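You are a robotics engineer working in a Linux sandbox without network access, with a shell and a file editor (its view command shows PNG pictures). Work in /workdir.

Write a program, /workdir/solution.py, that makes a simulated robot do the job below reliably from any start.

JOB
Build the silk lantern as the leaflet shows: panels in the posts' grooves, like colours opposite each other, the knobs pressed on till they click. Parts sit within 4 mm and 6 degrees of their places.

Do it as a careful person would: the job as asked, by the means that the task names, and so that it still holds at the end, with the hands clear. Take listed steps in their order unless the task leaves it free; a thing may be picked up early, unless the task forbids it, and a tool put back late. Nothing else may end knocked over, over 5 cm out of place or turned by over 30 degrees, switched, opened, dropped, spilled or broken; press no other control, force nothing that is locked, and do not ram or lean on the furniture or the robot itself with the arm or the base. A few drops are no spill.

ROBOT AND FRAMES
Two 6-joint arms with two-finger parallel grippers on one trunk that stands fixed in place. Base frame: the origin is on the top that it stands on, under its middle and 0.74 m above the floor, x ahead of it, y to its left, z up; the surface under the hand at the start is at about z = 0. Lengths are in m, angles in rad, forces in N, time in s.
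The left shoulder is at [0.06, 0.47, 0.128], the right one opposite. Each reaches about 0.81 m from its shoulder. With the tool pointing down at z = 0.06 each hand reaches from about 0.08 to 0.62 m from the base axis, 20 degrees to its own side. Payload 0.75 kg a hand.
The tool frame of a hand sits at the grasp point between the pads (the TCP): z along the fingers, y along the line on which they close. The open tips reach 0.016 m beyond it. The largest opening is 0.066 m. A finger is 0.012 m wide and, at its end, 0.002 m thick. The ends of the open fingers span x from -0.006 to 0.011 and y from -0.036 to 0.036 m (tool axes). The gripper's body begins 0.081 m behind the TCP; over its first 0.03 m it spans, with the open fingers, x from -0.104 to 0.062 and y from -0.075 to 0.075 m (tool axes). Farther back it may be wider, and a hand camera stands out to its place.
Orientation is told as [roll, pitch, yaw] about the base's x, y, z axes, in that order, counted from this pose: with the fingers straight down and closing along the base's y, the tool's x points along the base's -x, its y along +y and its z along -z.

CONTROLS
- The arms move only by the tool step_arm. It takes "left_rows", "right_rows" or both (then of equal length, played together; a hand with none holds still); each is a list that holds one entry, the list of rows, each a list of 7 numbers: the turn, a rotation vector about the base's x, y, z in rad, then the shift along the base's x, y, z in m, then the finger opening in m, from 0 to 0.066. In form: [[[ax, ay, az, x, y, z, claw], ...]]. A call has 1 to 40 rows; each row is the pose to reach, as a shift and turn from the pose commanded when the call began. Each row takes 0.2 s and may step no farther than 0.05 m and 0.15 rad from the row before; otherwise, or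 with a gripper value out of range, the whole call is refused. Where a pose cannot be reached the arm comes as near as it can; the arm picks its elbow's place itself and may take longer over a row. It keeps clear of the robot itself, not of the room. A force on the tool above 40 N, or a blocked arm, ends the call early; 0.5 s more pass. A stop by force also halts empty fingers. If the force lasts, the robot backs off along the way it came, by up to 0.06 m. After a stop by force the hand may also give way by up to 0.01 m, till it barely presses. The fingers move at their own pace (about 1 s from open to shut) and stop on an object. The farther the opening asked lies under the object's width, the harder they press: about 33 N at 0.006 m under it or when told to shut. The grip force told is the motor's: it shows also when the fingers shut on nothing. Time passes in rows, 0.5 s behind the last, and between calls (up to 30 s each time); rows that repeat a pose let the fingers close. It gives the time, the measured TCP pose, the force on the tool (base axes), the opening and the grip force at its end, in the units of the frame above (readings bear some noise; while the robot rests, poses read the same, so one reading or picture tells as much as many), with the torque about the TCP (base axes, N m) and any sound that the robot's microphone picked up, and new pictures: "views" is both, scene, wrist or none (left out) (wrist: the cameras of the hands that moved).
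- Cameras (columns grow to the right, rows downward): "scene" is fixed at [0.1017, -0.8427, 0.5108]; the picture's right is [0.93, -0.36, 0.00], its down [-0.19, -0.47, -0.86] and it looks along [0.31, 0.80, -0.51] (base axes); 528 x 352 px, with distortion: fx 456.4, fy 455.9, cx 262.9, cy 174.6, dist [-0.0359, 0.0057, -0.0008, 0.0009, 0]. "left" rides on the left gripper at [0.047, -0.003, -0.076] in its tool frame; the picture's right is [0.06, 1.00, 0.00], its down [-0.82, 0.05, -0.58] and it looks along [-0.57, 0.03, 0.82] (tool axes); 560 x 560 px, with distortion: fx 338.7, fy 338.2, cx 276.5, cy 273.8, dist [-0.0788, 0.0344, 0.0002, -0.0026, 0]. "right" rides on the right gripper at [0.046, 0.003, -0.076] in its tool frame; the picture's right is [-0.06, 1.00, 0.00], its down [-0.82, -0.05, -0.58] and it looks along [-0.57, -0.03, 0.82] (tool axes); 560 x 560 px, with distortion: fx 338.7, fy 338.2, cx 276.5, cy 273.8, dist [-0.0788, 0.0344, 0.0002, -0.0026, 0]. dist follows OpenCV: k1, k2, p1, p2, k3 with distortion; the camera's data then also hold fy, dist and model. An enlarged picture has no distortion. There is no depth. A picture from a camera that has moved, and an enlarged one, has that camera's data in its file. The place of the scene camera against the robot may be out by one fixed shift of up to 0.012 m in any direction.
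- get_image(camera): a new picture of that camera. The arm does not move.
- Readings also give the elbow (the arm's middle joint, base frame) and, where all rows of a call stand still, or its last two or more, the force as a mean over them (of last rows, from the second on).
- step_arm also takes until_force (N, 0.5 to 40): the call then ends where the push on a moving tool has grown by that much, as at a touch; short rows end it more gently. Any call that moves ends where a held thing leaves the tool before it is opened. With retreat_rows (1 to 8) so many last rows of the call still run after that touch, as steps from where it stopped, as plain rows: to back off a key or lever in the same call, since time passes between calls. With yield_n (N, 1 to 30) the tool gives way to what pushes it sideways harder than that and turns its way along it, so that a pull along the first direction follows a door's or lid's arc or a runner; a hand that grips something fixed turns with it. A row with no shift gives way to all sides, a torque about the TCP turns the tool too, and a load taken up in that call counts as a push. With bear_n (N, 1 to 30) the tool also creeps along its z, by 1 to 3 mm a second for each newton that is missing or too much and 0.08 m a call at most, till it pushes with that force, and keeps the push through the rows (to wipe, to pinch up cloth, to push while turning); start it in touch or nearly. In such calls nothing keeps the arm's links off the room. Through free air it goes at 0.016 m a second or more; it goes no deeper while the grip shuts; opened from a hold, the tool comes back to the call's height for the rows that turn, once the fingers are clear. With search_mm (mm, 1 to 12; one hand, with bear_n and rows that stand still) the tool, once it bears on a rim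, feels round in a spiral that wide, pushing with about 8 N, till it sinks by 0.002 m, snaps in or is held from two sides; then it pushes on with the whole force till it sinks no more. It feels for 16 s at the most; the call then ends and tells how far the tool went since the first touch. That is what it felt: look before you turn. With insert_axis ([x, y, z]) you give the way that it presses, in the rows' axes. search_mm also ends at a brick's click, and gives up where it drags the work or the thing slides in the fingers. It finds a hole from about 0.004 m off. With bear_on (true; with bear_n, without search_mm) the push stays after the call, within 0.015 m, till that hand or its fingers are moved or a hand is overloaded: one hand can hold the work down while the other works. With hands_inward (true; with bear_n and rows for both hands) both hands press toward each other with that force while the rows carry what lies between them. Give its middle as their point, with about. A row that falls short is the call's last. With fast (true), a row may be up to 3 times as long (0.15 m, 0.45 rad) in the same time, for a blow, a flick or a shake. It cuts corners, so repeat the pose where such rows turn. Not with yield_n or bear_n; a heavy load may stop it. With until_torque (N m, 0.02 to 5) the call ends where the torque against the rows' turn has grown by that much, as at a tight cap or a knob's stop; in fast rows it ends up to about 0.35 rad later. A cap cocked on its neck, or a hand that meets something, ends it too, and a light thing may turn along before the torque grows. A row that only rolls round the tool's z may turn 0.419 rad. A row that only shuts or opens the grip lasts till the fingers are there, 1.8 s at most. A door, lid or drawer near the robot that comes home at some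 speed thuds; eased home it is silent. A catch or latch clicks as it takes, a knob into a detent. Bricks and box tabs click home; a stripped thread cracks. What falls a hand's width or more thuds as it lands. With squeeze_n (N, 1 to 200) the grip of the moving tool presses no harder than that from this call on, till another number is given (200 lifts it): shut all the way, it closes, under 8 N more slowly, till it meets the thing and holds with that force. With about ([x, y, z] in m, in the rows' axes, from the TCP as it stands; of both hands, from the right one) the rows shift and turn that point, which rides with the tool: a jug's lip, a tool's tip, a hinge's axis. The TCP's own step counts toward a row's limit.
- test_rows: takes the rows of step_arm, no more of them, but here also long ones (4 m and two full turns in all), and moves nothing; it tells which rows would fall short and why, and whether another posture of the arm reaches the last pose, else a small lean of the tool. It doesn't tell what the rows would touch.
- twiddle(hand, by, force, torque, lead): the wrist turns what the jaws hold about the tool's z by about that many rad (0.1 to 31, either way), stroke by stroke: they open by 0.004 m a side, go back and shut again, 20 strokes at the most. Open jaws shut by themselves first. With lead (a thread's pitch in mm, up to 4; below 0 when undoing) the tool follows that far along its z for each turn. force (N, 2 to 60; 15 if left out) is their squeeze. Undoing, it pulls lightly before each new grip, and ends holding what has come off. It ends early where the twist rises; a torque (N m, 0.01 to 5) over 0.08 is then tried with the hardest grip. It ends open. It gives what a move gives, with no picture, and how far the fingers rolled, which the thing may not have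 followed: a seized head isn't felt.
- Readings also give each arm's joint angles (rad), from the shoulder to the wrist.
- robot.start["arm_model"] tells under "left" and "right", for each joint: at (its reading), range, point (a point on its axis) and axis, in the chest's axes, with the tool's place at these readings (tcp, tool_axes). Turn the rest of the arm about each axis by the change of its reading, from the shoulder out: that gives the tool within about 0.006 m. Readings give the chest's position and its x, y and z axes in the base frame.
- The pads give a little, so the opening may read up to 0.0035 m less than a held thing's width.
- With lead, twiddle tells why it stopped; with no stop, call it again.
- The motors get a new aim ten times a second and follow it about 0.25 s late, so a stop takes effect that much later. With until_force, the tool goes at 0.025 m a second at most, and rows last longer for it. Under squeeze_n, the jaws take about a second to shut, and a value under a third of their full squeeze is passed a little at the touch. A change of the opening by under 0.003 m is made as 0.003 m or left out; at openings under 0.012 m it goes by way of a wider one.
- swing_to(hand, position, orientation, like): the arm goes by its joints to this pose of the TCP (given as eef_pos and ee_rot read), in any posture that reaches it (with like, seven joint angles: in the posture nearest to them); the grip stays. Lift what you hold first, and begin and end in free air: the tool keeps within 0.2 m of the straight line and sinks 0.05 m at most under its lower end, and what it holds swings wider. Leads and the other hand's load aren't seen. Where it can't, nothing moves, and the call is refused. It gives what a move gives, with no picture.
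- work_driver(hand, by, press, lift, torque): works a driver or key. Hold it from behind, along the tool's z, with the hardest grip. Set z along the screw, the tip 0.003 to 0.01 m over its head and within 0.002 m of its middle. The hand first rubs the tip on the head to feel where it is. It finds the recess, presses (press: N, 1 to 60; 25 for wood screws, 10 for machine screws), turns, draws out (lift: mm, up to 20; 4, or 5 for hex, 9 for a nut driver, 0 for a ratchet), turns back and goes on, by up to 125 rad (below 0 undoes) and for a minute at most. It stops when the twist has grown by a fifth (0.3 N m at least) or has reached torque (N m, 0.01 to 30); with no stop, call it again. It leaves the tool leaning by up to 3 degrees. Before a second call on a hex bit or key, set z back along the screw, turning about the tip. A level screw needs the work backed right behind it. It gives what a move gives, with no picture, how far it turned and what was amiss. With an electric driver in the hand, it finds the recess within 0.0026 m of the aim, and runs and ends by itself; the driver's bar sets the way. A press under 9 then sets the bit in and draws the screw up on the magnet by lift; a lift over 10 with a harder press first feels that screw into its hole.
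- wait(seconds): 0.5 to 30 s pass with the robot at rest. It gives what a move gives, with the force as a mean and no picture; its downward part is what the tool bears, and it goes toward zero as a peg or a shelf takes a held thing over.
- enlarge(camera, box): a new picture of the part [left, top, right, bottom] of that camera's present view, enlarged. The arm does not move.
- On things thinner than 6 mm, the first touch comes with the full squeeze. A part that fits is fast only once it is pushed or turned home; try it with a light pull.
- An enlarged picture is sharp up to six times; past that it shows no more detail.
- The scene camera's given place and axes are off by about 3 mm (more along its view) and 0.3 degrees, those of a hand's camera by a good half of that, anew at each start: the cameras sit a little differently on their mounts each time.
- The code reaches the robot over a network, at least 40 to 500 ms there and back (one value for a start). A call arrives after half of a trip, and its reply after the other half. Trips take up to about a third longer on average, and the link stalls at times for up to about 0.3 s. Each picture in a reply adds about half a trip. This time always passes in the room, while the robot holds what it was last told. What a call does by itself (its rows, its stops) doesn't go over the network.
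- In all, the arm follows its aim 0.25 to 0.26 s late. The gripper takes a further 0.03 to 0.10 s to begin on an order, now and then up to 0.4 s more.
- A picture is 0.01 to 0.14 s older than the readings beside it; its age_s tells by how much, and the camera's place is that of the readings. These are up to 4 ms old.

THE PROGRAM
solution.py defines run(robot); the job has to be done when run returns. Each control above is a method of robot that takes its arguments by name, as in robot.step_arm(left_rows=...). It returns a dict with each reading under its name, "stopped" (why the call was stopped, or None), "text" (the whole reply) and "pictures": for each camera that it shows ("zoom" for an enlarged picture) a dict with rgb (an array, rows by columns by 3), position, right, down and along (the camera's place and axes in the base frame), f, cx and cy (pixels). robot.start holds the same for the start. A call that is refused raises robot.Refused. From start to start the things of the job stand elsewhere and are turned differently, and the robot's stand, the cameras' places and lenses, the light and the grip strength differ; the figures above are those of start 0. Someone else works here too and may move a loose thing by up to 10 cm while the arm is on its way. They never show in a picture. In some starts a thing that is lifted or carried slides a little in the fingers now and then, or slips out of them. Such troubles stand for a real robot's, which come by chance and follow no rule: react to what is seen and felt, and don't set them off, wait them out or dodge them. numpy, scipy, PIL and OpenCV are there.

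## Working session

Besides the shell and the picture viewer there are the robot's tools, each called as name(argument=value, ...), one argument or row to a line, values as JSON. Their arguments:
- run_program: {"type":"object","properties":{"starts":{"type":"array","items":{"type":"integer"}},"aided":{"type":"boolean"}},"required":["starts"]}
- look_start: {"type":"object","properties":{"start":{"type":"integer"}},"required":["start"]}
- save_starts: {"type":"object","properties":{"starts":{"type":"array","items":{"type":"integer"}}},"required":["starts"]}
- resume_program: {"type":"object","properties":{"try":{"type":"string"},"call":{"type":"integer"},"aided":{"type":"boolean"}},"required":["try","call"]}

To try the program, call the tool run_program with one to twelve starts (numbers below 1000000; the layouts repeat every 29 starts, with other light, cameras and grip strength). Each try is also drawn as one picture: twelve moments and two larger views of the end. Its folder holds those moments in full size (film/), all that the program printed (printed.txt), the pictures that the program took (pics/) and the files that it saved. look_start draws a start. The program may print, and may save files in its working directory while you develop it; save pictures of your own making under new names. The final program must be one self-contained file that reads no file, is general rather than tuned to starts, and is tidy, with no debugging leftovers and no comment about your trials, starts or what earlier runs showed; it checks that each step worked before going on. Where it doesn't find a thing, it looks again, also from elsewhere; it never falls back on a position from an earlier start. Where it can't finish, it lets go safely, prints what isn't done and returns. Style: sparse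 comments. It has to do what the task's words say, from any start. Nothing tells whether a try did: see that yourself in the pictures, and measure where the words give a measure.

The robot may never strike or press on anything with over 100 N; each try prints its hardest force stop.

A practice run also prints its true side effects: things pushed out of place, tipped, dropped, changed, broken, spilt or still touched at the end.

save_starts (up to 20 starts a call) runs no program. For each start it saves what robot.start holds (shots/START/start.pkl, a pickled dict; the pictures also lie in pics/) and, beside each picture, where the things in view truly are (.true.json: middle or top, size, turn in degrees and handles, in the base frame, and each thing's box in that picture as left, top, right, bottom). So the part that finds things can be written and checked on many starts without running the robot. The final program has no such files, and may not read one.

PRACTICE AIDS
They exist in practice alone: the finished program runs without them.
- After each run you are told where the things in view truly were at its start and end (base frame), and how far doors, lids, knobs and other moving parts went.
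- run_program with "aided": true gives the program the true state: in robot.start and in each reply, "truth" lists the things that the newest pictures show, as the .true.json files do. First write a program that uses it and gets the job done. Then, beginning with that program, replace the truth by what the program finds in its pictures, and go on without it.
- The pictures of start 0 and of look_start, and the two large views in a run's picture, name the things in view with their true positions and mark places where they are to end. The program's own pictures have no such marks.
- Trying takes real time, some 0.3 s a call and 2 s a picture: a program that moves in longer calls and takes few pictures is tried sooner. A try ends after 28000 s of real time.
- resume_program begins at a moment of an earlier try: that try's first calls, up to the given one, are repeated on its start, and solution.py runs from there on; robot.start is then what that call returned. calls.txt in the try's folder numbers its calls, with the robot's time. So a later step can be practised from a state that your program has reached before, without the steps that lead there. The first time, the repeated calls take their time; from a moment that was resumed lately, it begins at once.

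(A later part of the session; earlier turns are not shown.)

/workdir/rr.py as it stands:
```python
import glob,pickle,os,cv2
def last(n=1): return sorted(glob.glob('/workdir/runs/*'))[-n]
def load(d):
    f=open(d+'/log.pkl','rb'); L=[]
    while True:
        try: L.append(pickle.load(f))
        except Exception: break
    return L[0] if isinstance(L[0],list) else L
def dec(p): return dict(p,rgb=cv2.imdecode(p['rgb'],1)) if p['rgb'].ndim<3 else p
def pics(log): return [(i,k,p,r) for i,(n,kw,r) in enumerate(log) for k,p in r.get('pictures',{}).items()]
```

run_program(
  starts=[145,146,147,148,149,172],
)

```text
start 145: the program ran to its end; ended at 1396 s after 685 calls; force stops 0; side effects: none; picture: runs/054_start145/film.png
truly, at the start (base frame, m): lantern base middle [0.374, -0.209, 0.015], turned 87.0 degrees; battery candle middle [0.228, -0.137, 0.033], turned 66.0 degrees; grooved post middle [0.427, -0.346, 0.088], turned -93.0 degrees; grooved post middle [0.424, -0.406, 0.088], turned -3.0 degrees; grooved post middle [0.484, -0.41, 0.088], turned -93.0 degrees; grooved post middle [0.487, -0.35, 0.088], turned 177.0 degrees; pink silk panel middle [0.394, 0.072, 0.065], turned 12.0 degrees; teal silk panel middle [0.403, 0.031, 0.065], turned 12.0 degrees; pink silk panel middle [0.423, -0.063, 0.065], turned 12.0 degrees; teal silk panel middle [0.413, -0.014, 0.065], turned 12.0 degrees; lantern frame middle [0.194, 0.014, 0.006], turned -13.0 degrees; brass knob middle [0.219, -0.351, 0.013], turned -90.0 degrees; brass knob middle [0.543, -0.377, 0.013], turned 51.0 degrees; brass knob middle [0.085, -0.22, 0.013], turned 33.0 degrees; panel holder middle [0.408, 0.006, 0.014], turned -78.0 degrees; seed head middle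 [0.255, 0.285, 0.016], turned 90.0 degrees
truly, at the end (base frame, m): lantern base middle [0.375, -0.209, 0.015], turned 87.0 degrees; grooved post middle [0.324, -0.151, 0.088], turned -93.0 degrees; grooved post middle [0.317, -0.26, 0.088], turned -3.0 degrees; grooved post middle [0.432, -0.158, 0.088], turned 176.0 degrees; grooved post middle [0.425, -0.266, 0.088], turned 86.0 degrees; pink silk panel middle [0.378, -0.154, 0.087], turned 177.0 degrees; teal silk panel middle [0.429, -0.212, 0.087], turned -93.0 degrees; pink silk panel middle [0.371, -0.262, 0.087], turned -3.0 degrees; teal silk panel middle [0.32, -0.205, 0.087], turned 86.0 degrees; lantern frame middle [0.375, -0.209, 0.151], turned -94.0 degrees; brass knob middle [0.317, -0.26, 0.17], turned -62.0 degrees; brass knob middle [0.432, -0.157, 0.17], turned 92.0 degrees; brass knob middle [0.425, -0.266, 0.17], turned -9.0 degrees; brass knob middle [0.324, -0.151, 0.17], turned 10.0 degrees; leaf collar middle [0.26, 0.435, 0.011], turned -60.0 degrees; leaf collar middle [0.255, 0.55, 0.011], turned -108.0 degrees

start 146: the program ran to its end; ended at 1233 s after 722 calls; force stops 0; side effects: none; picture: runs/054_start146/film.png
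truly, at the start (base frame, m): lantern base middle [0.301, -0.208, 0.015], turned -2.0 degrees; battery candle middle [0.157, -0.326, 0.033], turned 5.0 degrees; grooved post middle [0.371, -0.395, 0.088], turned -92.0 degrees; grooved post middle [0.369, -0.455, 0.088], turned -2.0 degrees; grooved post middle [0.429, -0.457, 0.088], turned -92.0 degrees; grooved post middle [0.431, -0.397, 0.088], turned 178.0 degrees; pink silk panel middle [0.491, 0.101, 0.065], turned -7.0 degrees; teal silk panel middle [0.486, 0.06, 0.065], turned -7.0 degrees; pink silk panel middle [0.475, -0.036, 0.065], turned -7.0 degrees; teal silk panel middle [0.481, 0.014, 0.065], turned -7.0 degrees; lantern frame middle [0.235, 0.023, 0.006], turned -75.0 degrees; brass knob middle [0.175, -0.209, 0.013], turned 87.0 degrees; brass knob middle [0.13, -0.228, 0.013], turned 12.0 degrees; brass knob middle [0.498, -0.336, 0.013], turned 57.0 degrees; brass knob middle [0.537, -0.447, 0.013], turned -48.0 degrees; stepped block middle [0.365, 0.55, 0.027], turned -90.0 degrees
truly, at the end (base frame, m): lantern base middle [0.301, -0.208, 0.015], turned -2.0 degrees; grooved post middle [0.249, -0.152, 0.088], turned -92.0 degrees; grooved post middle [0.245, -0.26, 0.088], turned -2.0 degrees; grooved post middle [0.357, -0.155, 0.088], turned 178.0 degrees; grooved post middle [0.353, -0.264, 0.088], turned 88.0 degrees; pink silk panel middle [0.354, -0.21, 0.087], turned -92.0 degrees; teal silk panel middle [0.303, -0.154, 0.087], turned 178.0 degrees; pink silk panel middle [0.248, -0.206, 0.087], turned -92.0 degrees; teal silk panel middle [0.3, -0.262, 0.087], turned 178.0 degrees; lantern frame middle [0.301, -0.208, 0.151], turned -92.0 degrees; brass knob middle [0.353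, -0.264, 0.17], turned -62.0 degrees; brass knob middle [0.245, -0.26, 0.17], turned -20.0 degrees; brass knob middle [0.249, -0.152, 0.17], turned 72.0 degrees; brass knob middle [0.357, -0.155, 0.17], turned -3.0 degrees; leaf collar middle [0.26, 0.435, 0.011], turned -60.0 degrees; stepped block middle [0.365, 0.55, 0.027], turned -90.0 degrees

start 147: the program ran to its end; ended at 1478 s after 666 calls; force stops 0; side effects: lantern knob3 is still touched; picture: runs/054_start147/film.png
truly, at the start (base frame, m): lantern base middle [0.306, -0.209, 0.015], turned -83.0 degrees; battery candle middle [0.109, -0.249, 0.033], turned -88.0 degrees; grooved post middle [0.44, -0.293, 0.088], turned -92.0 degrees; grooved post middle [0.437, -0.353, 0.088], turned -2.0 degrees; grooved post middle [0.497, -0.355, 0.088], turned -92.0 degrees; grooved post middle [0.5, -0.295, 0.088], turned 178.0 degrees; pink silk panel middle [0.439, 0.059, 0.065], turned -2.0 degrees; teal silk panel middle [0.437, 0.017, 0.065], turned -2.0 degrees; pink silk panel middle [0.434, -0.079, 0.065], turned -2.0 degrees; teal silk panel middle [0.436, -0.029, 0.065], turned -2.0 degrees; lantern frame middle [0.173, 0.078, 0.006], turned -85.0 degrees; brass knob middle [0.207, -0.366, 0.013], turned 147.0 degrees; brass knob middle [0.461, -0.18, 0.013], turned -110.0 degrees; brass knob middle [0.298, -0.361, 0.013], turned 36.0 degrees; brass knob middle [0.167, -0.192, 0.013], turned -144.0 degrees; stepped block middle [0.365, 0.55, 0.027], turned -90.0 degrees
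truly, at the end (base frame, m): lantern base middle [0.306, -0.208, 0.015], turned -83.0 degrees; grooved post middle [0.246, -0.161, 0.088], turned -83.0 degrees; grooved post middle [0.259, -0.268, 0.088], turned 7.0 degrees; grooved post middle [0.354, -0.149, 0.088], turned -174.0 degrees; grooved post middle [0.366, -0.256, 0.088], turned 97.0 degrees; pink silk panel middle [0.3, -0.155, 0.087], turned -174.0 degrees; teal silk panel middle [0.359, -0.203, 0.087], turned -84.0 degrees; pink silk panel middle [0.311, -0.263, 0.087], turned 6.0 degrees; teal silk panel middle [0.253, -0.214, 0.087], turned 97.0 degrees; lantern frame middle [0.306, -0.208, 0.151], turned -83.0 degrees; brass knob middle [0.259, -0.268, 0.17], turned -176.0 degrees; brass knob middle [0.461, -0.18, 0.013], turned -110.0 degrees; brass knob middle [0.246, -0.161, 0.17], turned -180.0 degrees; brass knob middle [0.295, -0.47, 0.294], turned 33.0 degrees; leaf collar middle [0.26, 0.435, 0.011], turned -60.0 degrees; stepped block middle [0.365, 0.55, 0.027], turned -90.0 degrees
Setback: the knob does not go in
Setback: cannot stand the knob up
Setback: cannot stand the knob up
Setback: cannot stand the knob up
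Setback: cannot stand the knob up
Setback: cannot stand the knob up
Setback: cannot stand the knob up
Setback: cannot stand the knob up
Stopped: gave up after too many setbacks. Not in place: knob, knob.

start 148: the program ran to its end; ended at 1315 s after 726 calls; force stops 0; side effects: none; picture: runs/054_start148/film.png
truly, at the start (base frame, m): lantern base middle [0.465, -0.208, 0.015], turned -91.0 degrees; battery candle middle [0.638, -0.464, 0.033], turned -34.0 degrees; grooved post middle [0.379, -0.361, 0.088], turned -89.0 degrees; grooved post middle [0.381, -0.421, 0.088], turned 1.0 degrees; grooved post middle [0.441, -0.42, 0.088], turned -89.0 degrees; grooved post middle [0.439, -0.36, 0.088], turned -179.0 degrees; pink silk panel middle [0.453, 0.162, 0.065], turned 5.0 degrees; teal silk panel middle [0.456, 0.121, 0.065], turned 5.0 degrees; pink silk panel middle [0.464, 0.025, 0.065], turned 5.0 degrees; teal silk panel middle [0.46, 0.075, 0.065], turned 5.0 degrees; lantern frame middle [0.2, 0.116, 0.006], turned -136.0 degrees; brass knob middle [0.401, -0.072, 0.013], turned 49.0 degrees; brass knob middle [0.275, -0.353, 0.013], turned -94.0 degrees; brass knob middle [0.497, -0.35, 0.013], turned -42.0 degrees; brass knob middle [0.582, -0.47, 0.013], turned -66.0 degrees; stepped block middle [0.365, 0.55, 0.027], turned -90.0 degrees
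truly, at the end (base frame, m): lantern base middle [0.403, -0.241, 0.015], turned -91.0 degrees; grooved post middle [0.35, -0.186, 0.088], turned -91.0 degrees; grooved post middle [0.348, -0.294, 0.088], turned -1.0 degrees; grooved post middle [0.458, -0.187, 0.088], turned 179.0 degrees; grooved post middle [0.457, -0.295, 0.088], turned 89.0 degrees; pink silk panel middle [0.404, -0.187, 0.087], turned 179.0 degrees; teal silk panel middle [0.457, -0.241, 0.087], turned -91.0 degrees; pink silk panel middle [0.403, -0.295, 0.087], turned 180.0 degrees; teal silk panel middle [0.349, -0.24, 0.087], turned -91.0 degrees; lantern frame middle [0.403, -0.241, 0.151], turned 89.0 degrees; brass knob middle [0.459, -0.187, 0.17], turned -11.0 degrees; brass knob middle [0.348, -0.295, 0.17], turned -64.0 degrees; brass knob middle [0.35, -0.186, 0.17], turned 3.0 degrees; brass knob middle [0.457, -0.295, 0.17], turned -50.0 degrees; leaf collar middle [0.26, 0.435, 0.011], turned -60.0 degrees; stepped block middle [0.365, 0.55, 0.027], turned -90.0 degrees
Setback: the candle is not in its place

start 149: the program ran to its end; ended at 2102 s after 889 calls; force stops 0; side effects: lantern knob2 is still touched; picture: runs/054_start149/film.png
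truly, at the start (base frame, m): lantern base middle [0.256, -0.16, 0.015], turned 5.0 degrees; battery candle middle [0.427, -0.473, 0.033], turned 119.0 degrees; grooved post middle [0.431, -0.336, 0.088], turned -97.0 degrees; grooved post middle [0.424, -0.395, 0.088], turned -7.0 degrees; grooved post middle [0.483, -0.403, 0.088], turned -97.0 degrees; grooved post middle [0.491, -0.343, 0.088], turned 173.0 degrees; pink silk panel middle [0.482, 0.132, 0.065], turned 4.0 degrees; teal silk panel middle [0.485, 0.091, 0.065], turned 4.0 degrees; pink silk panel middle [0.492, -0.006, 0.065], turned 4.0 degrees; teal silk panel middle [0.488, 0.045, 0.065], turned 4.0 degrees; lantern frame middle [0.33, 0.08, 0.006], turned 4.0 degrees; brass knob middle [0.111, -0.159, 0.013], turned -144.0 degrees; brass knob middle [0.369, -0.098, 0.013], turned 74.0 degrees; brass knob middle [0.417, -0.236, 0.013], turned -32.0 degrees; brass knob middle [0.28, -0.371, 0.013], turned -86.0 degrees; stepped block middle [0.365, 0.55, 0.027], turned -90.0 degrees
truly, at the end (base frame, m): lantern base middle [0.256, -0.16, 0.015], turned 5.0 degrees; grooved post middle [0.197, -0.11, 0.088], turned -85.0 degrees; grooved post middle [0.314, -0.209, 0.088], turned 94.0 degrees; grooved post middle [0.206, -0.218, 0.088], turned 5.0 degrees; grooved post middle [0.305, -0.102, 0.088], turned -175.0 degrees; pink silk panel middle [0.309, -0.156, 0.087], turned -85.0 degrees; teal silk panel middle [0.251, -0.107, 0.087], turned -176.0 degrees; pink silk panel middle [0.201, -0.164, 0.087], turned -85.0 degrees; teal silk panel middle [0.26, -0.213, 0.087], turned -175.0 degrees; lantern frame middle [0.255, -0.16, 0.151], turned 95.0 degrees; brass knob middle [0.314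, -0.209, 0.17], turned 84.0 degrees; brass knob middle [0.197, -0.11, 0.17], turned -177.0 degrees; brass knob middle [0.303, -0.47, 0.286], turned 33.0 degrees; brass knob middle [0.206, -0.218, 0.17], turned -36.0 degrees; leaf collar middle [0.26, 0.435, 0.011], turned -60.0 degrees; leaf collar middle [0.255, 0.55, 0.011], turned -108.0 degrees
Setback: cannot tell how the post sits in the hand
Setback: the post does not go in
Setback: the post is not in its place
Setback: the post is not in its place
Setback: the knob is not in its place
Setback: the knob slipped out of the hand
Setback: the base is not in its place
Setback: cannot stand the knob up
Setback: cannot stand the knob up
Setback: cannot stand the knob up
Setback: cannot stand the knob up
Setback: cannot stand the knob up
Setback: cannot stand the knob up
Setback: cannot stand the knob up
Stopped: gave up after too many setbacks. Not in place: knob.

start 172: the program ran to its end; ended at 1361 s after 666 calls; force stops 0; side effects: none; picture: runs/054_start172/film.png
truly, at the start (base frame, m): lantern base middle [0.257, -0.178, 0.015], turned 64.0 degrees; battery candle middle [0.449, -0.237, 0.033], turned -3.0 degrees; grooved post middle [0.451, -0.366, 0.088], turned -107.0 degrees; grooved post middle [0.433, -0.423, 0.088], turned -17.0 degrees; grooved post middle [0.491, -0.441, 0.088], turned -107.0 degrees; grooved post middle [0.509, -0.384, 0.088], turned 163.0 degrees; pink silk panel middle [0.429, 0.161, 0.065], turned -2.0 degrees; teal silk panel middle [0.427, 0.12, 0.065], turned -2.0 degrees; pink silk panel middle [0.424, 0.023, 0.065], turned -2.0 degrees; teal silk panel middle [0.425, 0.074, 0.065], turned -2.0 degrees; lantern frame middle [0.144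, 0.018, 0.006], turned 95.0 degrees; brass knob middle [0.181, -0.371, 0.013], turned 49.0 degrees; brass knob middle [0.126, -0.346, 0.013], turned -104.0 degrees; brass knob middle [0.655, -0.437, 0.013], turned -174.0 degrees; brass knob middle [0.246, -0.345, 0.013], turned -125.0 degrees; poppy stem middle [0.5, 0.357, 0.075], turned -90.0 degrees
truly, at the end (base frame, m): lantern base middle [0.257, -0.177, 0.015], turned 64.0 degrees; grooved post middle [0.185, -0.202, 0.088], turned -26.0 degrees; grooved post middle [0.282, -0.25, 0.088], turned 64.0 degrees; grooved post middle [0.232, -0.105, 0.088], turned -116.0 degrees; grooved post middle [0.33, -0.152, 0.088], turned 154.0 degrees; pink silk panel middle [0.306, -0.201, 0.087], turned -116.0 degrees; teal silk panel middle [0.281, -0.129, 0.087], turned 154.0 degrees; pink silk panel middle [0.209, -0.153, 0.087], turned -115.0 degrees; teal silk panel middle [0.234, -0.227, 0.087], turned 154.0 degrees; lantern frame middle [0.257, -0.178, 0.151], turned 64.0 degrees; brass knob middle [0.184, -0.202, 0.17], turned 69.0 degrees; brass knob middle [0.232, -0.105, 0.17], turned -41.0 degrees; brass knob middle [0.33, -0.152, 0.17], turned -128.0 degrees; brass knob middle [0.282, -0.25, 0.17], turned -57.0 degrees; seed head middle [0.307, 0.318, 0.016], turned 90.0 degrees; large orange petal cup middle [0.395, 0.325, 0.015], turned -90.0 degrees
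Setback: the knob is not in its place
```

```bash
cd /workdir; python sm.py 054; cat sl.sh; cat src/p5_grasps.py | sed -n 1,260p
```

```text
054_start145 <35 aside False knob right [0.44 -0.50] [0.00 0.00 -1.> ca. po. po. po. po.. pa.. pa. paH. paH. fr. kn. kn. kn. kn. 685/t1396
054_start146 ca. po. po. po. po. paH. paH. paH. paH.. fr. kn. kn. kn. kn. 722/t1233
054_start147 ca. po. po. po. po. pa. pa. paH.. paH. fr. kn. kn. kn..... <647 the knob does not go in> kn <650 cannot stand the knob up> kn <653 cannot stand the knob up> kn <655 cannot stand the knob up> kn <657 cannot stand the knob up> kn <659 cannot stand the knob up> kn <661 cannot stand the knob up> kn <663 cannot stand the knob up> 666/t1478
054_start148 <35 draw [-42.62 -14.43 0.00]> <42 draw [-28.76 -19.95 0.00]> ca <54 the candle is not in its place> <63 found candle 1.23 [644.12 -451.83 30.03] 1.35> <67 found candle 1.51 [643.76 -452.19 30.97] 0.01> ca. po. po. po. po. paH. paH. paH.. paH. fr. kn. kn. kn. kn. 726/t1315
054_start149 ca. po. po <103 cannot tell how the post sits in the hand> po...... <188 the post does not go in> po <191 aside False post right [0.29 -0.47] [-0.10 -0.35 -> <199 the post is not in its place> <209 found post 1.40 [362.84 -470.84 9.99] 90.00> <213 found post 1.55 [361.56 -470.81 9.99] 90.00> po <215 the post is not in its place> <224 found post 1.23 [410.09 -284.66 79.71] 0.23> <228 found post 1.62 [408.41 -286.65 84.58] 0.49> po. po <260 aside False post right [0.43 -0.10] [0.79 0.00 -0.>. po. paH. paH. paH. paH. fr. kn. kn. kn <737 the knob is not in its place> <746 found knob 1.74 [401.71 -204.04 11.09] 2.46> <746 found knob 1.78 [402.13 -204.04 11.24] 4.92> kn <756 stopped in row 9 (right hand): t> <757 the knob slipped out of the hand> <767 found knob 1.32 [427.20 -141.75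 10.77] 1.33> <769 found knob 1.54 [425.72 -141.31 11.15] 4.46> kn. kn... <859 the base is not in its place> <868 found base 1.54 [260.95 -159.63 15.05] 0.16> <872 found base 1.53 [260.82 -159.74 15.05] 0.16> kn <872 cannot stand the knob up> kn <875 cannot stand the knob up> kn <878 cannot stand the knob up> kn <880 cannot stand the knob up> kn <882 cannot stand the knob up> kn <884 cannot stand the knob up> kn <886 cannot stand the knob up> 889/t2102
054_start172 <35 aside False knob right [0.36 -0.28] [-0.13 -0.22 -> ca. po. po. po. po. paH. paH. paH. paH. fr. kn. kn. kn. kn <623 the knob is not in its place> <632 found knob 1.78 [601.18 -448.46 11.32] 2.43> <636 found knob 1.80 [601.69 -448.73 11.49] 2.98> kn. 666/t1361
# usage: sl.sh dir from to [exclude] : say lines between two calls
awk -v a=$2 -v b=$3 '$1>=a && $1<=b' runs/$1/say.txt | grep -v -E "${4:-track base|zoom}" | cut -d' ' -f1,3- | sed 's/\.\([0-9]\)[0-9]/.\1/g; s/-0\.0/0/g; s/0\.0/0/g; s/  */ /g; s/[][]//g' | cut -c1-120


# ---------------------------------------------------------------- grips and seats

class Kind:
    """How one kind of part is held and seated. Lengths are given in mm.

    It enters its seat at the height entry, lined up to within so much at its feet, and goes down by stages.
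    """

    def __init__(self, width, open_by, squeeze, lift, entry, within, stages, feet, turns, sights):
        self.width, self.open, self.squeeze, self.lift = width * MM, (width + open_by) * MM, squeeze, lift * MM
        self.entry, self.within, self.stages, self.feet = entry, within * MM, np.array(stages) * MM, np.array(feet) * MM
        self.turns, self.sights = turns, [points * MM for points in sights]


POST_TOP = SOCKET_FLOOR + POST_WOOD
PIN_TOP = SOCKET_FLOOR + POST_TIP
HOVER = 0.03
KINDS = {
    'candle': Kind(38, 24, 20, 35, BASE_TOP, 0.5, (6, 10, 15, 22), [(0, 0, 0)], 24, [square(22, 0)]),
    'post': Kind(20, 16, 30, 36, BASE_TOP, 0.45, (5.5, 9.5, 15, 22), square(10, 0), 1, [square(16, 0)]),
    'panel': Kind(5, 22, 30, 40, POST_TOP, 0.4, (4.2, 8.2, 15, 28, 55, 115), [(-48, 0, 0), (48, 0, 0)], 2,
                  [square(16, 0, (-54, 0)), square(16, 0, (54, 0))]),
    'frame': Kind(28, 24, 200, 35, PIN_TOP, 0.7, (10, 14, 22), square(54, 0), 4, []),
    'knob': Kind(22, 20, 200, 30, PIN_TOP, 0.6, (6.5,), [(0, 0, 0)], 24, [square(16, 0)]),
}


def grasp(point, yaw, lean, overlap):
    """The tool's pose in a part, with the fingertips overlap beyond the point. Lengths in mm.

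    At yaw 0 the camera is on the part's -x side; a lean above 0 tips the hand away from that side.
    """
    R = rot_z(yaw) @ rot_y(lean * DEG) @ TOOL_DOWN
    return pose((rot_z(yaw) @ point - R @ (2.5, 0, 16 - overlap)) * MM, R)


def grasps(name):
    """The ways to hold a part for seating it, each with a cost."""
    turns = {'post': 4}.get(name, KINDS[name].turns)
    for k, lean in itertools.product(range(turns), (0, -8, 8, -15, 15, -23, 23, -32, 32, -42, 42, -52, 52)):
        yaw, cost, steep = 2 * np.pi * k / turns, (lean / 20) ** 2, abs(lean) > 40
        if name == 'candle':
            yield grasp((0, 0, 39), yaw, lean, 9), 0.5 * cost
        elif name == 'post':
            yield grasp((0, 0, 123), yaw, lean, 6 if steep else 12), cost
        elif name == 'knob':
            yield grasp((0, 0, 18), yaw, lean, 5 if steep else 7), 0.5 * cost
        elif name == 'panel':
            if abs(lean) <= 15:
                yield grasp((-33 if lean > 10 else -27, 0, 109.5), yaw, lean, 11), cost * 2
        else:
            for side, (x, extra) in itertools.product((-54, 54), ((-22, 0), (-5, 0.5))):
                yield grasp((x, side, 7), yaw, lean, 4.5), cost + extra


def cross_grasps(name):
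    """The ways to take a part that lies on its side, from above."""
    heights = {'post': (68, 40, 100, 15, 123), 'candle': (24, 38, 10), 'knob': (17,)}[name]
    for yaw, lean, z in itertools.product(np.arange(0, 360, 90 if name == 'post' else 30), (90, 70, 110, -90, -70, -110, 135, -135), heights):
        yield grasp((0, 0, z), yaw * DEG, lean, 5), (abs(lean) / 20 - 4.5) ** 2 + abs(z - heights[0]) / 50


def side_grasps():
    """The ways to hold a panel by a side bar, which leave its top to the other hand."""
    for yaw, sign, lean, z in itertools.product((0, np.pi), (-1, 1), (35, 45, 55, 65, 78), (55, 75)):
        yield grasp((43.5 * sign, 0, z), yaw, lean * sign, 14), 0.1 * (z < 70)


def corner_grasps():
    for yaw, sign, lean in itertools.product((0, np.pi), (-1, 1), (0, 12, 25, 40)):
        yield grasp((39 * sign, 0, 105), yaw, lean * sign, 12), 0.3


def rim_grasps():
    """The ways to take a panel anywhere on its rim, also with the jaws askew to its faces."""
    for yaw, k, along, swing, askew in itertools.product((0, np.pi), range(4), (-0.8, -0.4, 0, 0.4, 0.8), (0, -30, 30, -55, 55),
                                                         (0, -15, 15, -28, 28, -41, 41)):
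        if abs(swing) < 40 or swing * along > 40:
            point = rot_y(k * np.pi / 2) @ (along * (43.5, 52.5)[k % 2], 0, (52.5, 43.5)[k % 2]) + (0, 0, 57)
            G = grasp(point, yaw, 90 * k + swing, 8) @ pose(Z * 0.01, rot_x(askew * DEG)) @ pose((0, -askew * 0.07 * MM, -0.01))
            yield G, (askew / 28) ** 2 + 0.5 * (swing / 55) ** 2 + 0.3 * along ** 2


def squared(G):
    """A grasp on a panel as it is once the pads lie on its faces."""
    y, z = Y * np.sign(G[1, 1]), unit(G[:3, 2] * (1, 0, 1))
    return pose(apply(G, Z * 0.01) * (1, 0, 1) - z * 0.01, np.c_[np.cross(y, z), y, z])


class Seat:
    """A place in the lantern. It follows the posts that it hangs on."""

    def __init__(self, base, name, T, posts=()):
        self.base, self.name, self.T, self.posts = base, name, T, posts
        self.part = self.opposite = None
        self.turns = [pose(R=rot_z(a)) for a in np.linspace(0, 2 * np.pi, KINDS[name].turns, endpoint=False)]

    def supports(self):
        return [seat.part for seat in self.posts]

    def pose(self, depth=0.0):
        """The posts give way to a part that is well inside."""
        T = self.base.pose() @ self.T
        if not self.posts or depth > 0.02:
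            return T
        height = KINDS[self.name].entry - SOCKET_FLOOR
        tops = apply(inv(T), [apply(seat.part.pose(), Z * height) for seat in self.posts])[:, :2]
        meant = apply(inv(self.T), [seat.T[:3, 3] for seat in self.posts])[:, :2]
        twist = np.sum(meant[:, 0] * tops[:, 1] - meant[:, 1] * tops[:, 0]) / (np.sum(meant ** 2) + 1e-6)
        return T @ pose(np.r_[tops.mean(0), 0], rot_z(twist))

    def depth(self):
        return KINDS[self.name].entry - self.T[2, 3]

    def holds(self, part):
        """Whether a part is measured to sit in this place."""
        off = inv(self.base.pose() @ self.T) @ part.pose()
        turned = tilt_of(off) if len(self.turns) > 4 else min(norm(turn_of(off @ turn)) for turn in self.turns)
        return norm(off[:3, 3]) < 3.5 * MM and turned < 5 * DEG


class Spot:
    """A bare place on the table."""

    def __init__(self, T, turns):
        self.T, self.turns = T, [pose(R=rot_z(2 * np.pi * k / turns)) for k in range(turns)]

    def pose(self):
        return self.T

    def depth(self):
        return 0.01


def lantern_seats(base):
    turns = [rot_z(k * np.pi / 2) for k in range(4)]
    posts = [Seat(base, 'post', pose(c + Z * SOCKET_FLOOR, R)) for c, R in zip(CORNERS, turns)]
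    panels = [Seat(base, 'panel', pose(R @ (0, -PITCH, BASE_TOP), R), (posts[k], posts[k - 3])) for k, R in enumerate(turns)]
    for k, seat in enumerate(panels):
        seat.opposite = panels[k - 2]
    knobs = [Seat(base, 'knob', pose(c + Z * (POST_TOP + FRAME_H)), (post,)) for c, post in zip(CORNERS, posts)]
    return [Seat(base, 'candle', pose(Z * SOCKET_FLOOR)), *posts, *panels, Seat(base, 'frame', pose(Z * POST_TOP), posts), *knobs]


class Reach:
    """Judges strokes of a hand, upright or along the tool, remembering what it has worked out."""

    def __init__(self, arm, ignore=(), upright=True):
        self.arm, self.ignore, self.upright, self.strains, self.rooms = arm, ignore, upright, {}, {}

    def away(self, T):
        return Z if self.upright else -T[:3, 2]

    def strain(self, T, height):
        key = (T.round(3) + 0.0).tobytes(), height
        if key not in self.strains:
            low = self.arm.strain(T)
            self.strains[key] = max(low, self.arm.strain(shifted(T, self.away(T) * height))) if low < np.inf else low
        return self.strains[key]

    def free(self, T, height, opening, part, need=3 * MM):
        key = (T.round(3) + 0.0).tobytes(), height
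        if key not in self.rooms:
            qs = self.arm.line(T, shifted(T, self.away(T) * height))
            self.rooms[key] = -1 if qs is None else self.arm.clearance(qs, [part, *self.ignore], opening, floor=-3 * MM).min()
        return self.rooms[key] > min(need, 2 * MM if part.name == 'frame' else need)

    def can_take(self, part, T, limit):
        """Whether a part at T could be picked up at a cost under the limit."""
        kind = KINDS[part.name]
        return any(cost < limit and cost + self.strain(T @ G, kind.lift) < limit and self.free(T @ G, kind.lift, kind.open, part)
                   for G, cost in grasps(part.name))


def placings(reach, G, seats):
    """For a grasp: (strain, seat, turn of the part in it, the tool's pose there), for each way that is in reach."""
    for seat, T in seats:
        for turn in seat.turns:
            tool = T @ turn @ G
            strain = reach.strain(tool, seat.depth() + HOVER)
            if strain < np.inf:
                yield strain, seat, turn, tool


def plans(arm, part, seats, T=None, limit=np.inf, ways=None):
    """Each (grasp, seat, turn) that takes a part from T to a seat, best first; without T, from anywhere."""
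    kind, reach, options, given = KINDS[part.name], Reach(arm), [], set()
    seats = [(seat, seat.pose()) for seat in seats]
    for G, cost in ways or grasps(part.name):
        if T is not None:
            cost += reach.strain(T @ G, kind.lift)
        if cost < limit:
            options += [(cost + strain, G, *rest) for strain, *rest in placings(reach, G, seats)]
    for cost, G, seat, turn, tool in sorted(options, key=lambda option: option[0]):
        if cost < limit and id(G) not in given and (T is None or reach.free(T @ G, kind.lift, kind.open, part)) \
                and reach.free(tool, seat.depth() + HOVER, kind.width + 10 * MM, part, 1.5 * MM):
            given.add(id(G))
            yield G, seat, turn


def best_plan(arm, part, seats, limit=np.inf, ways=None):
    """The best plan for a part that rests or is in this hand, or None."""
    if arm.held is part:
        return next(plans(arm, part, seats, None, limit, [(inv(part.T), 0)]), None)
    return next(plans(arm, part, seats, part.pose(), limit, ways), None)


def apart(arm, own, G):
    """Whether a hand can come in for the grasp G on a panel that another has by its own."""
    stroke, opening = np.array([G @ pose(-Z * z) for z in (0, 0.03, 0.06)]), KINDS['panel'].open
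    return all(gaps(shape, stroke @ T, arm.hand(own, opening)).min() > 0.022 for shape, T in arm.hand(pose(), opening))


def holds(arm, part):
    """The (grasp, cost) by which a hand has a panel, or could take it to pass it on."""
    if arm.held is part:
        return [(inv(part.T), 0)]
    kind, reach, T = KINDS['panel'], Reach(arm), part.pose()
    ways = sorted(((G, cost + reach.strain(T @ G, kind.lift)) for G, cost in (*side_grasps(), *corner_grasps())), key=lambda way: way[1])
    return list(itertools.islice(((G, cost) for G, cost in ways
                                  if cost < np.inf and reach.free(T @ G, kind.lift, kind.open, part)), 20))


def meeting(giver, taker, part, wanted):
    """Where a hand can hold a panel out for one of the wanted grasps: (its own grasp, its joint angles there, that one)."""
    kind, yours, mine = KINDS['panel'], Reach(taker, upright=False), holds(giver, part)
    others = giver.world.obstacles(but=[part])
    for limit, sway in ((2, 0), (3, 0.4), (4, 2), (6, 2)):
        places = np.array([pose(middle, rot_of(RNG.normal(size=3) * sway) @ rot_z(RNG.uniform(0, 7))) @ pose(-Z * PANEL_H / 2)
                           for middle in RNG.uniform((0.17, -0.13, 0.11), (0.43, 0.13, 0.32), (2500, 3))])
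        places = places[gaps(part.shape, places, others) > 0.035]
        for G in wanted:
            pairs = [(cost + yours.strain(H @ G, 0.045) + giver.strain(H @ own) + 2 * H[2, 3], own, H)
                     for own, cost in mine if apart(giver, own, G) for H in places if yours.strain(H @ G, 0.045) < limit]
            for cost, own, H in sorted(pairs, key=lambda pair: pair[0])[:150]:
                if cost > limit or not yours.free(H @ G, 0.06, kind.open, part, 0.016):
                    continue
                q = giver.tool.joints_for(H @ own, 0.03)
                if q is not None and giver.clearance([q], load=(part, inv(own)), floor=0.03)[0] > 0.03:
                    with giver.imagine(q, kind.width):
                        if Reach(taker, upright=False).free(H @ G, 0.06, kind.open, part, 0.014):
                            return own, q, G
    return None


def hardest_panel(arm, seats, shift):
    """The strain of the worst panel seat, were the base shifted."""
    reach = Reach(arm)
    return max(min(cost + reach.strain(shifted(seat.pose(1.0) @ G, shift), seat.depth() + HOVER) for G, cost in grasps('panel'))
               for seat in seats if seat.name == 'panel')


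# ---------------------------------------------------------------- fallen panels

SPREAD = 0.06


def rim_hold(arms, part, T):
```

```bash
cd /workdir; ./sl.sh 054_start147 590 652; echo; ./sl.sh 054_start149 800 872 | head -70
```

```text
591 track knob 0.9 47 0.9 4618
592 sight -0.5 -3.8 0 1.0 -0.1 -2.0
593 settled knob 0 0.3 0.3 0 1.5
595 track knob 0.9 47 0.9 4822
595 sight -0.5 -2.2 0 3.4 0 -2.4
595 stage 6.5 2.8 2.3 5.4 0.1 -2.3
597 track knob 0.9 48 0.9 4952
597 sight -0.6 -2.1 0 3.8 -0.1 -3.0
599 track knob 0.9 48 0.9 4958
600 sight -0.6 -2.3 0 4.1 -0.1 -3.7
602 track knob 0.9 49 0.9 4727
603 sight -0.6 -2.4 0 4.2 -0.1 -3.8
606 settled knob 1 0.2 -0.1 0 2.1
608 track knob 0.9 48 0.9 4832
608 sight -0.7 -4.1 0 1.0 -0.1 -3.6
608 stage 6.5 7.3 8.2 -4.4 0.4 -8.2
610 track knob 0.9 49 0.9 4582
610 sight -0.6 -3.4 0 0.3 -0.2 -2.7
612 track knob 0.9 47 0.9 4599
613 sight -0.6 -3.7 0 -0.1 -0.2 -2.1
615 track knob 0.9 47 0.9 4424
616 sight -0.5 -3.8 0 0.1 -0.2 -2.3
617 settled knob 2 0.3 0 -0.4 0.3
619 track knob 0.9 48 0.9 4629
619 sight -0.4 -3.6 -0.1 0 -0.2 -1.9
619 stage 6.5 1.4 1.8 -2.0 -0.2 -1.8
621 track knob 0.9 48 0.9 4761
621 sight -0.3 -3.4 0 0 -0.2 -2.2
623 track knob 0.9 49 0.9 4591
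624 sight -0.3 -2.7 0 0.1 -0.2 -2.5
626 track knob 0.9 48 0.9 4607
627 sight -0.3 -3.8 -0.1 0.1 -0.2 -2.4
628 settled knob 3 0.4 0.2 0.2 0.2
630 track knob 0.9 49 0.9 4878
630 sight -0.3 -2.1 0 3.2 -0.2 -3.7
630 stage 6.5 4.1 2.4 5.6 0.9 -2.4
632 track knob 0.9 49 0.9 5087
632 sight -0.3 -2.3 0 3.9 -0.2 -5.0
634 track knob 0.9 49 0.9 5079
635 sight -0.2 -2.6 0 4.3 -0.1 -5.9
637 track knob 0.9 49 0.9 5181
638 sight -0.2 -2.6 0 4.4 -0.1 -6.1
639 settled knob 4 0.1 0.4 -0.7 3.6
643 track knob 0.6 45 0.9 4934
643 track knob 0.6 44 0.9 5039
643 track knob 0.7 56 0.8 7858
643 sight -0.3 -2.1 0 5.4 -0.1 -4.6
645 track knob 0.6 43 0.9 5246
645 track knob 0.6 43 0.9 4799
645 track knob 0.8 56 0.8 7817
646 sight -0.8 -1.7 0.2 10.9 0.2 -20.7
647 note the knob does not go in
650 plan knob
650 note cannot stand the knob up

801 track knob 0.4 45 0.9 3061
801 track knob 0.5 52 0.9 3127
801 track knob 0.7 46 0.9 3080
805 grip knob 20.3 0.3 0 0.6 0.7
808 track knob 0.6 54 0.8 4456
808 track knob 0.6 59 0.8 5771
808 track knob 0.7 54 0.8 6263
808 sight 0.1 -4.2 0 -0.3 0 -0.4
810 track knob 0.6 55 0.8 4551
810 track knob 0.6 53 0.8 4673
810 track knob 0.6 55 0.7 6339
811 sight 0.4 -10.1 0 3.5 0.1 -3.4
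813 track knob 0.6 49 0.8 4592
813 track knob 0.6 48 0.8 4725
813 track knob 0.7 54 0.8 6234
814 sight 0.3 -11.3 0 3.9 0.1 -3.8
817 settled knob 0 0.6 -0.6 0 3.5
819 track knob 0.6 49 0.8 4706
819 track knob 0.6 55 0.8 5917
819 track knob 0.7 54 0.8 6282
819 sight 0.2 -11.1 0 3.9 0.1 -4.3
819 stage 6.5 -3.3 -3.5 -1.0 -0.2 3.5
821 track knob 0.6 49 0.9 4786
821 track knob 0.6 54 0.8 6037
821 track knob 0.7 54 0.8 6120
821 sight 0.1 -11.1 0 4.0 0 -4.5
823 track knob 0.6 49 0.8 4734
823 track knob 0.6 54 0.8 5899
823 track knob 0.7 54 0.8 6288
824 sight 0.1 -11.4 0 4.3 0 -4.8
826 track knob 0.6 49 0.8 4802
826 track knob 0.6 49 0.8 4714
826 track knob 0.7 55 0.8 6334
827 sight 0 -11.4 0 4.4 0.1 -5.1
829 settled knob 1 0.2 0.1 -0.2 3.4
831 track knob 0.6 49 0.8 4964
831 track knob 0.6 56 0.8 5941
831 track knob 0.7 54 0.8 6334
831 sight 0 -11.1 0 4.3 0.1 -5.3
831 stage 6.5 -3.4 -3.6 0.3 -0.2 3.6
833 track knob 0.6 49 0.8 4795
833 track knob 0.6 49 0.9 4933
833 track knob 0.6 55 0.8 6365
833 sight 0 -11.1 0 4.0 0 -4.7
835 track knob 0.6 49 0.8 4667
835 track knob 0.6 57 0.8 5632
835 track knob 0.6 55 0.8 6293
836 sight -0.1 -11.5 0 4.5 0 -5.2
838 track knob 0.6 49 0.8 4788
838 track knob 0.6 57 0.8 5843
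838 track knob 0.7 54 0.8 6161
839 sight -0.1 -11.5 0 4.6 0 -5.4
840 settled knob 2 0 -0.1 0 3.8
842 track knob 0.6 49 0.8 4791
842 track knob 0.6 56 0.8 6066
842 track knob 0.7 56 0.7 6349
842 sight -0.1 -11.2 0 4.3 0 -5.4
842 stage 6.5 -3.7 -3.7 0 0.2 3.7
844 track knob 0.6 49 0.8 4672
844 track knob 0.7 56 0.8 5978
844 track knob 0.6 56 0.7 6433
844 sight -0.1 -11.0 0 4.4 0 -5.6
846 track knob 0.5 49 0.8 4999
846 track knob 0.7 56 0.8 5863
846 track knob 0.6 57 0.8 6227
847 sight -0.1 -5.6 0 4.7 0.1 -12.8
849 track knob 0.6 59 0.8 6069
849 track knob 0.6 55 0.8 6267
849 track knob 0.7 55 0.7 6440
849 sight -0.1 -5.9 0 4.9 0.1 -12.8
```

```bash
cd /workdir; cat pv.py; ./sl.sh 054_start147 575 592; rm -f v/a.png; python pv.py 054_start147 4 360 591 595 608 619 630 638 643 645
```

```text
# pv.py dir cols size call...: montage of logged pictures (nearest picture at or after each call)
import sys
from rr import *; from mont import mont
L=load('runs/'+sys.argv[1]); ims=[]
import cv2, numpy as np
for c in sys.argv[4:]:
    crop=None
    if ':' in c: c,crop=c.split(':'); crop=list(map(int,crop.split(',')))
    i=int(c)
    while not L[i][2].get('pictures'): i+=1
    im=dec(list(L[i][2]['pictures'].values())[0])['rgb'].copy()
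    if crop: im=np.ascontiguousarray(im[crop[1]:crop[3],crop[0]:crop[2]])
    cv2.putText(im,str(i),(5,20),0,0.6,(255,0,0),2); ims.append(im)
mont(ims,'v/a.png',int(sys.argv[2]),int(sys.argv[3]))
575 track knob 1.0 48 0.8 2618
575 seated knob 1.8 1.9 0.5 0 0.3 -0.9 0.4
575 plan knob
577 track knob 1.0 37 0.9 1722
579 track knob 0.9 44 1.0 2872
582 grip knob 20.1 0.4 -0.1 0.7 1.5
586 track knob 0.9 49 0.9 4560
586 sight -0.2 -3.0 0 0.7 0 -1.5
588 track knob 0.9 47 0.9 4495
589 sight -0.3 -3.6 0 0.9 0 -1.9
591 track knob 0.9 47 0.9 4618
592 sight -0.5 -3.8 0 1.0 -0.1 -2.0
```

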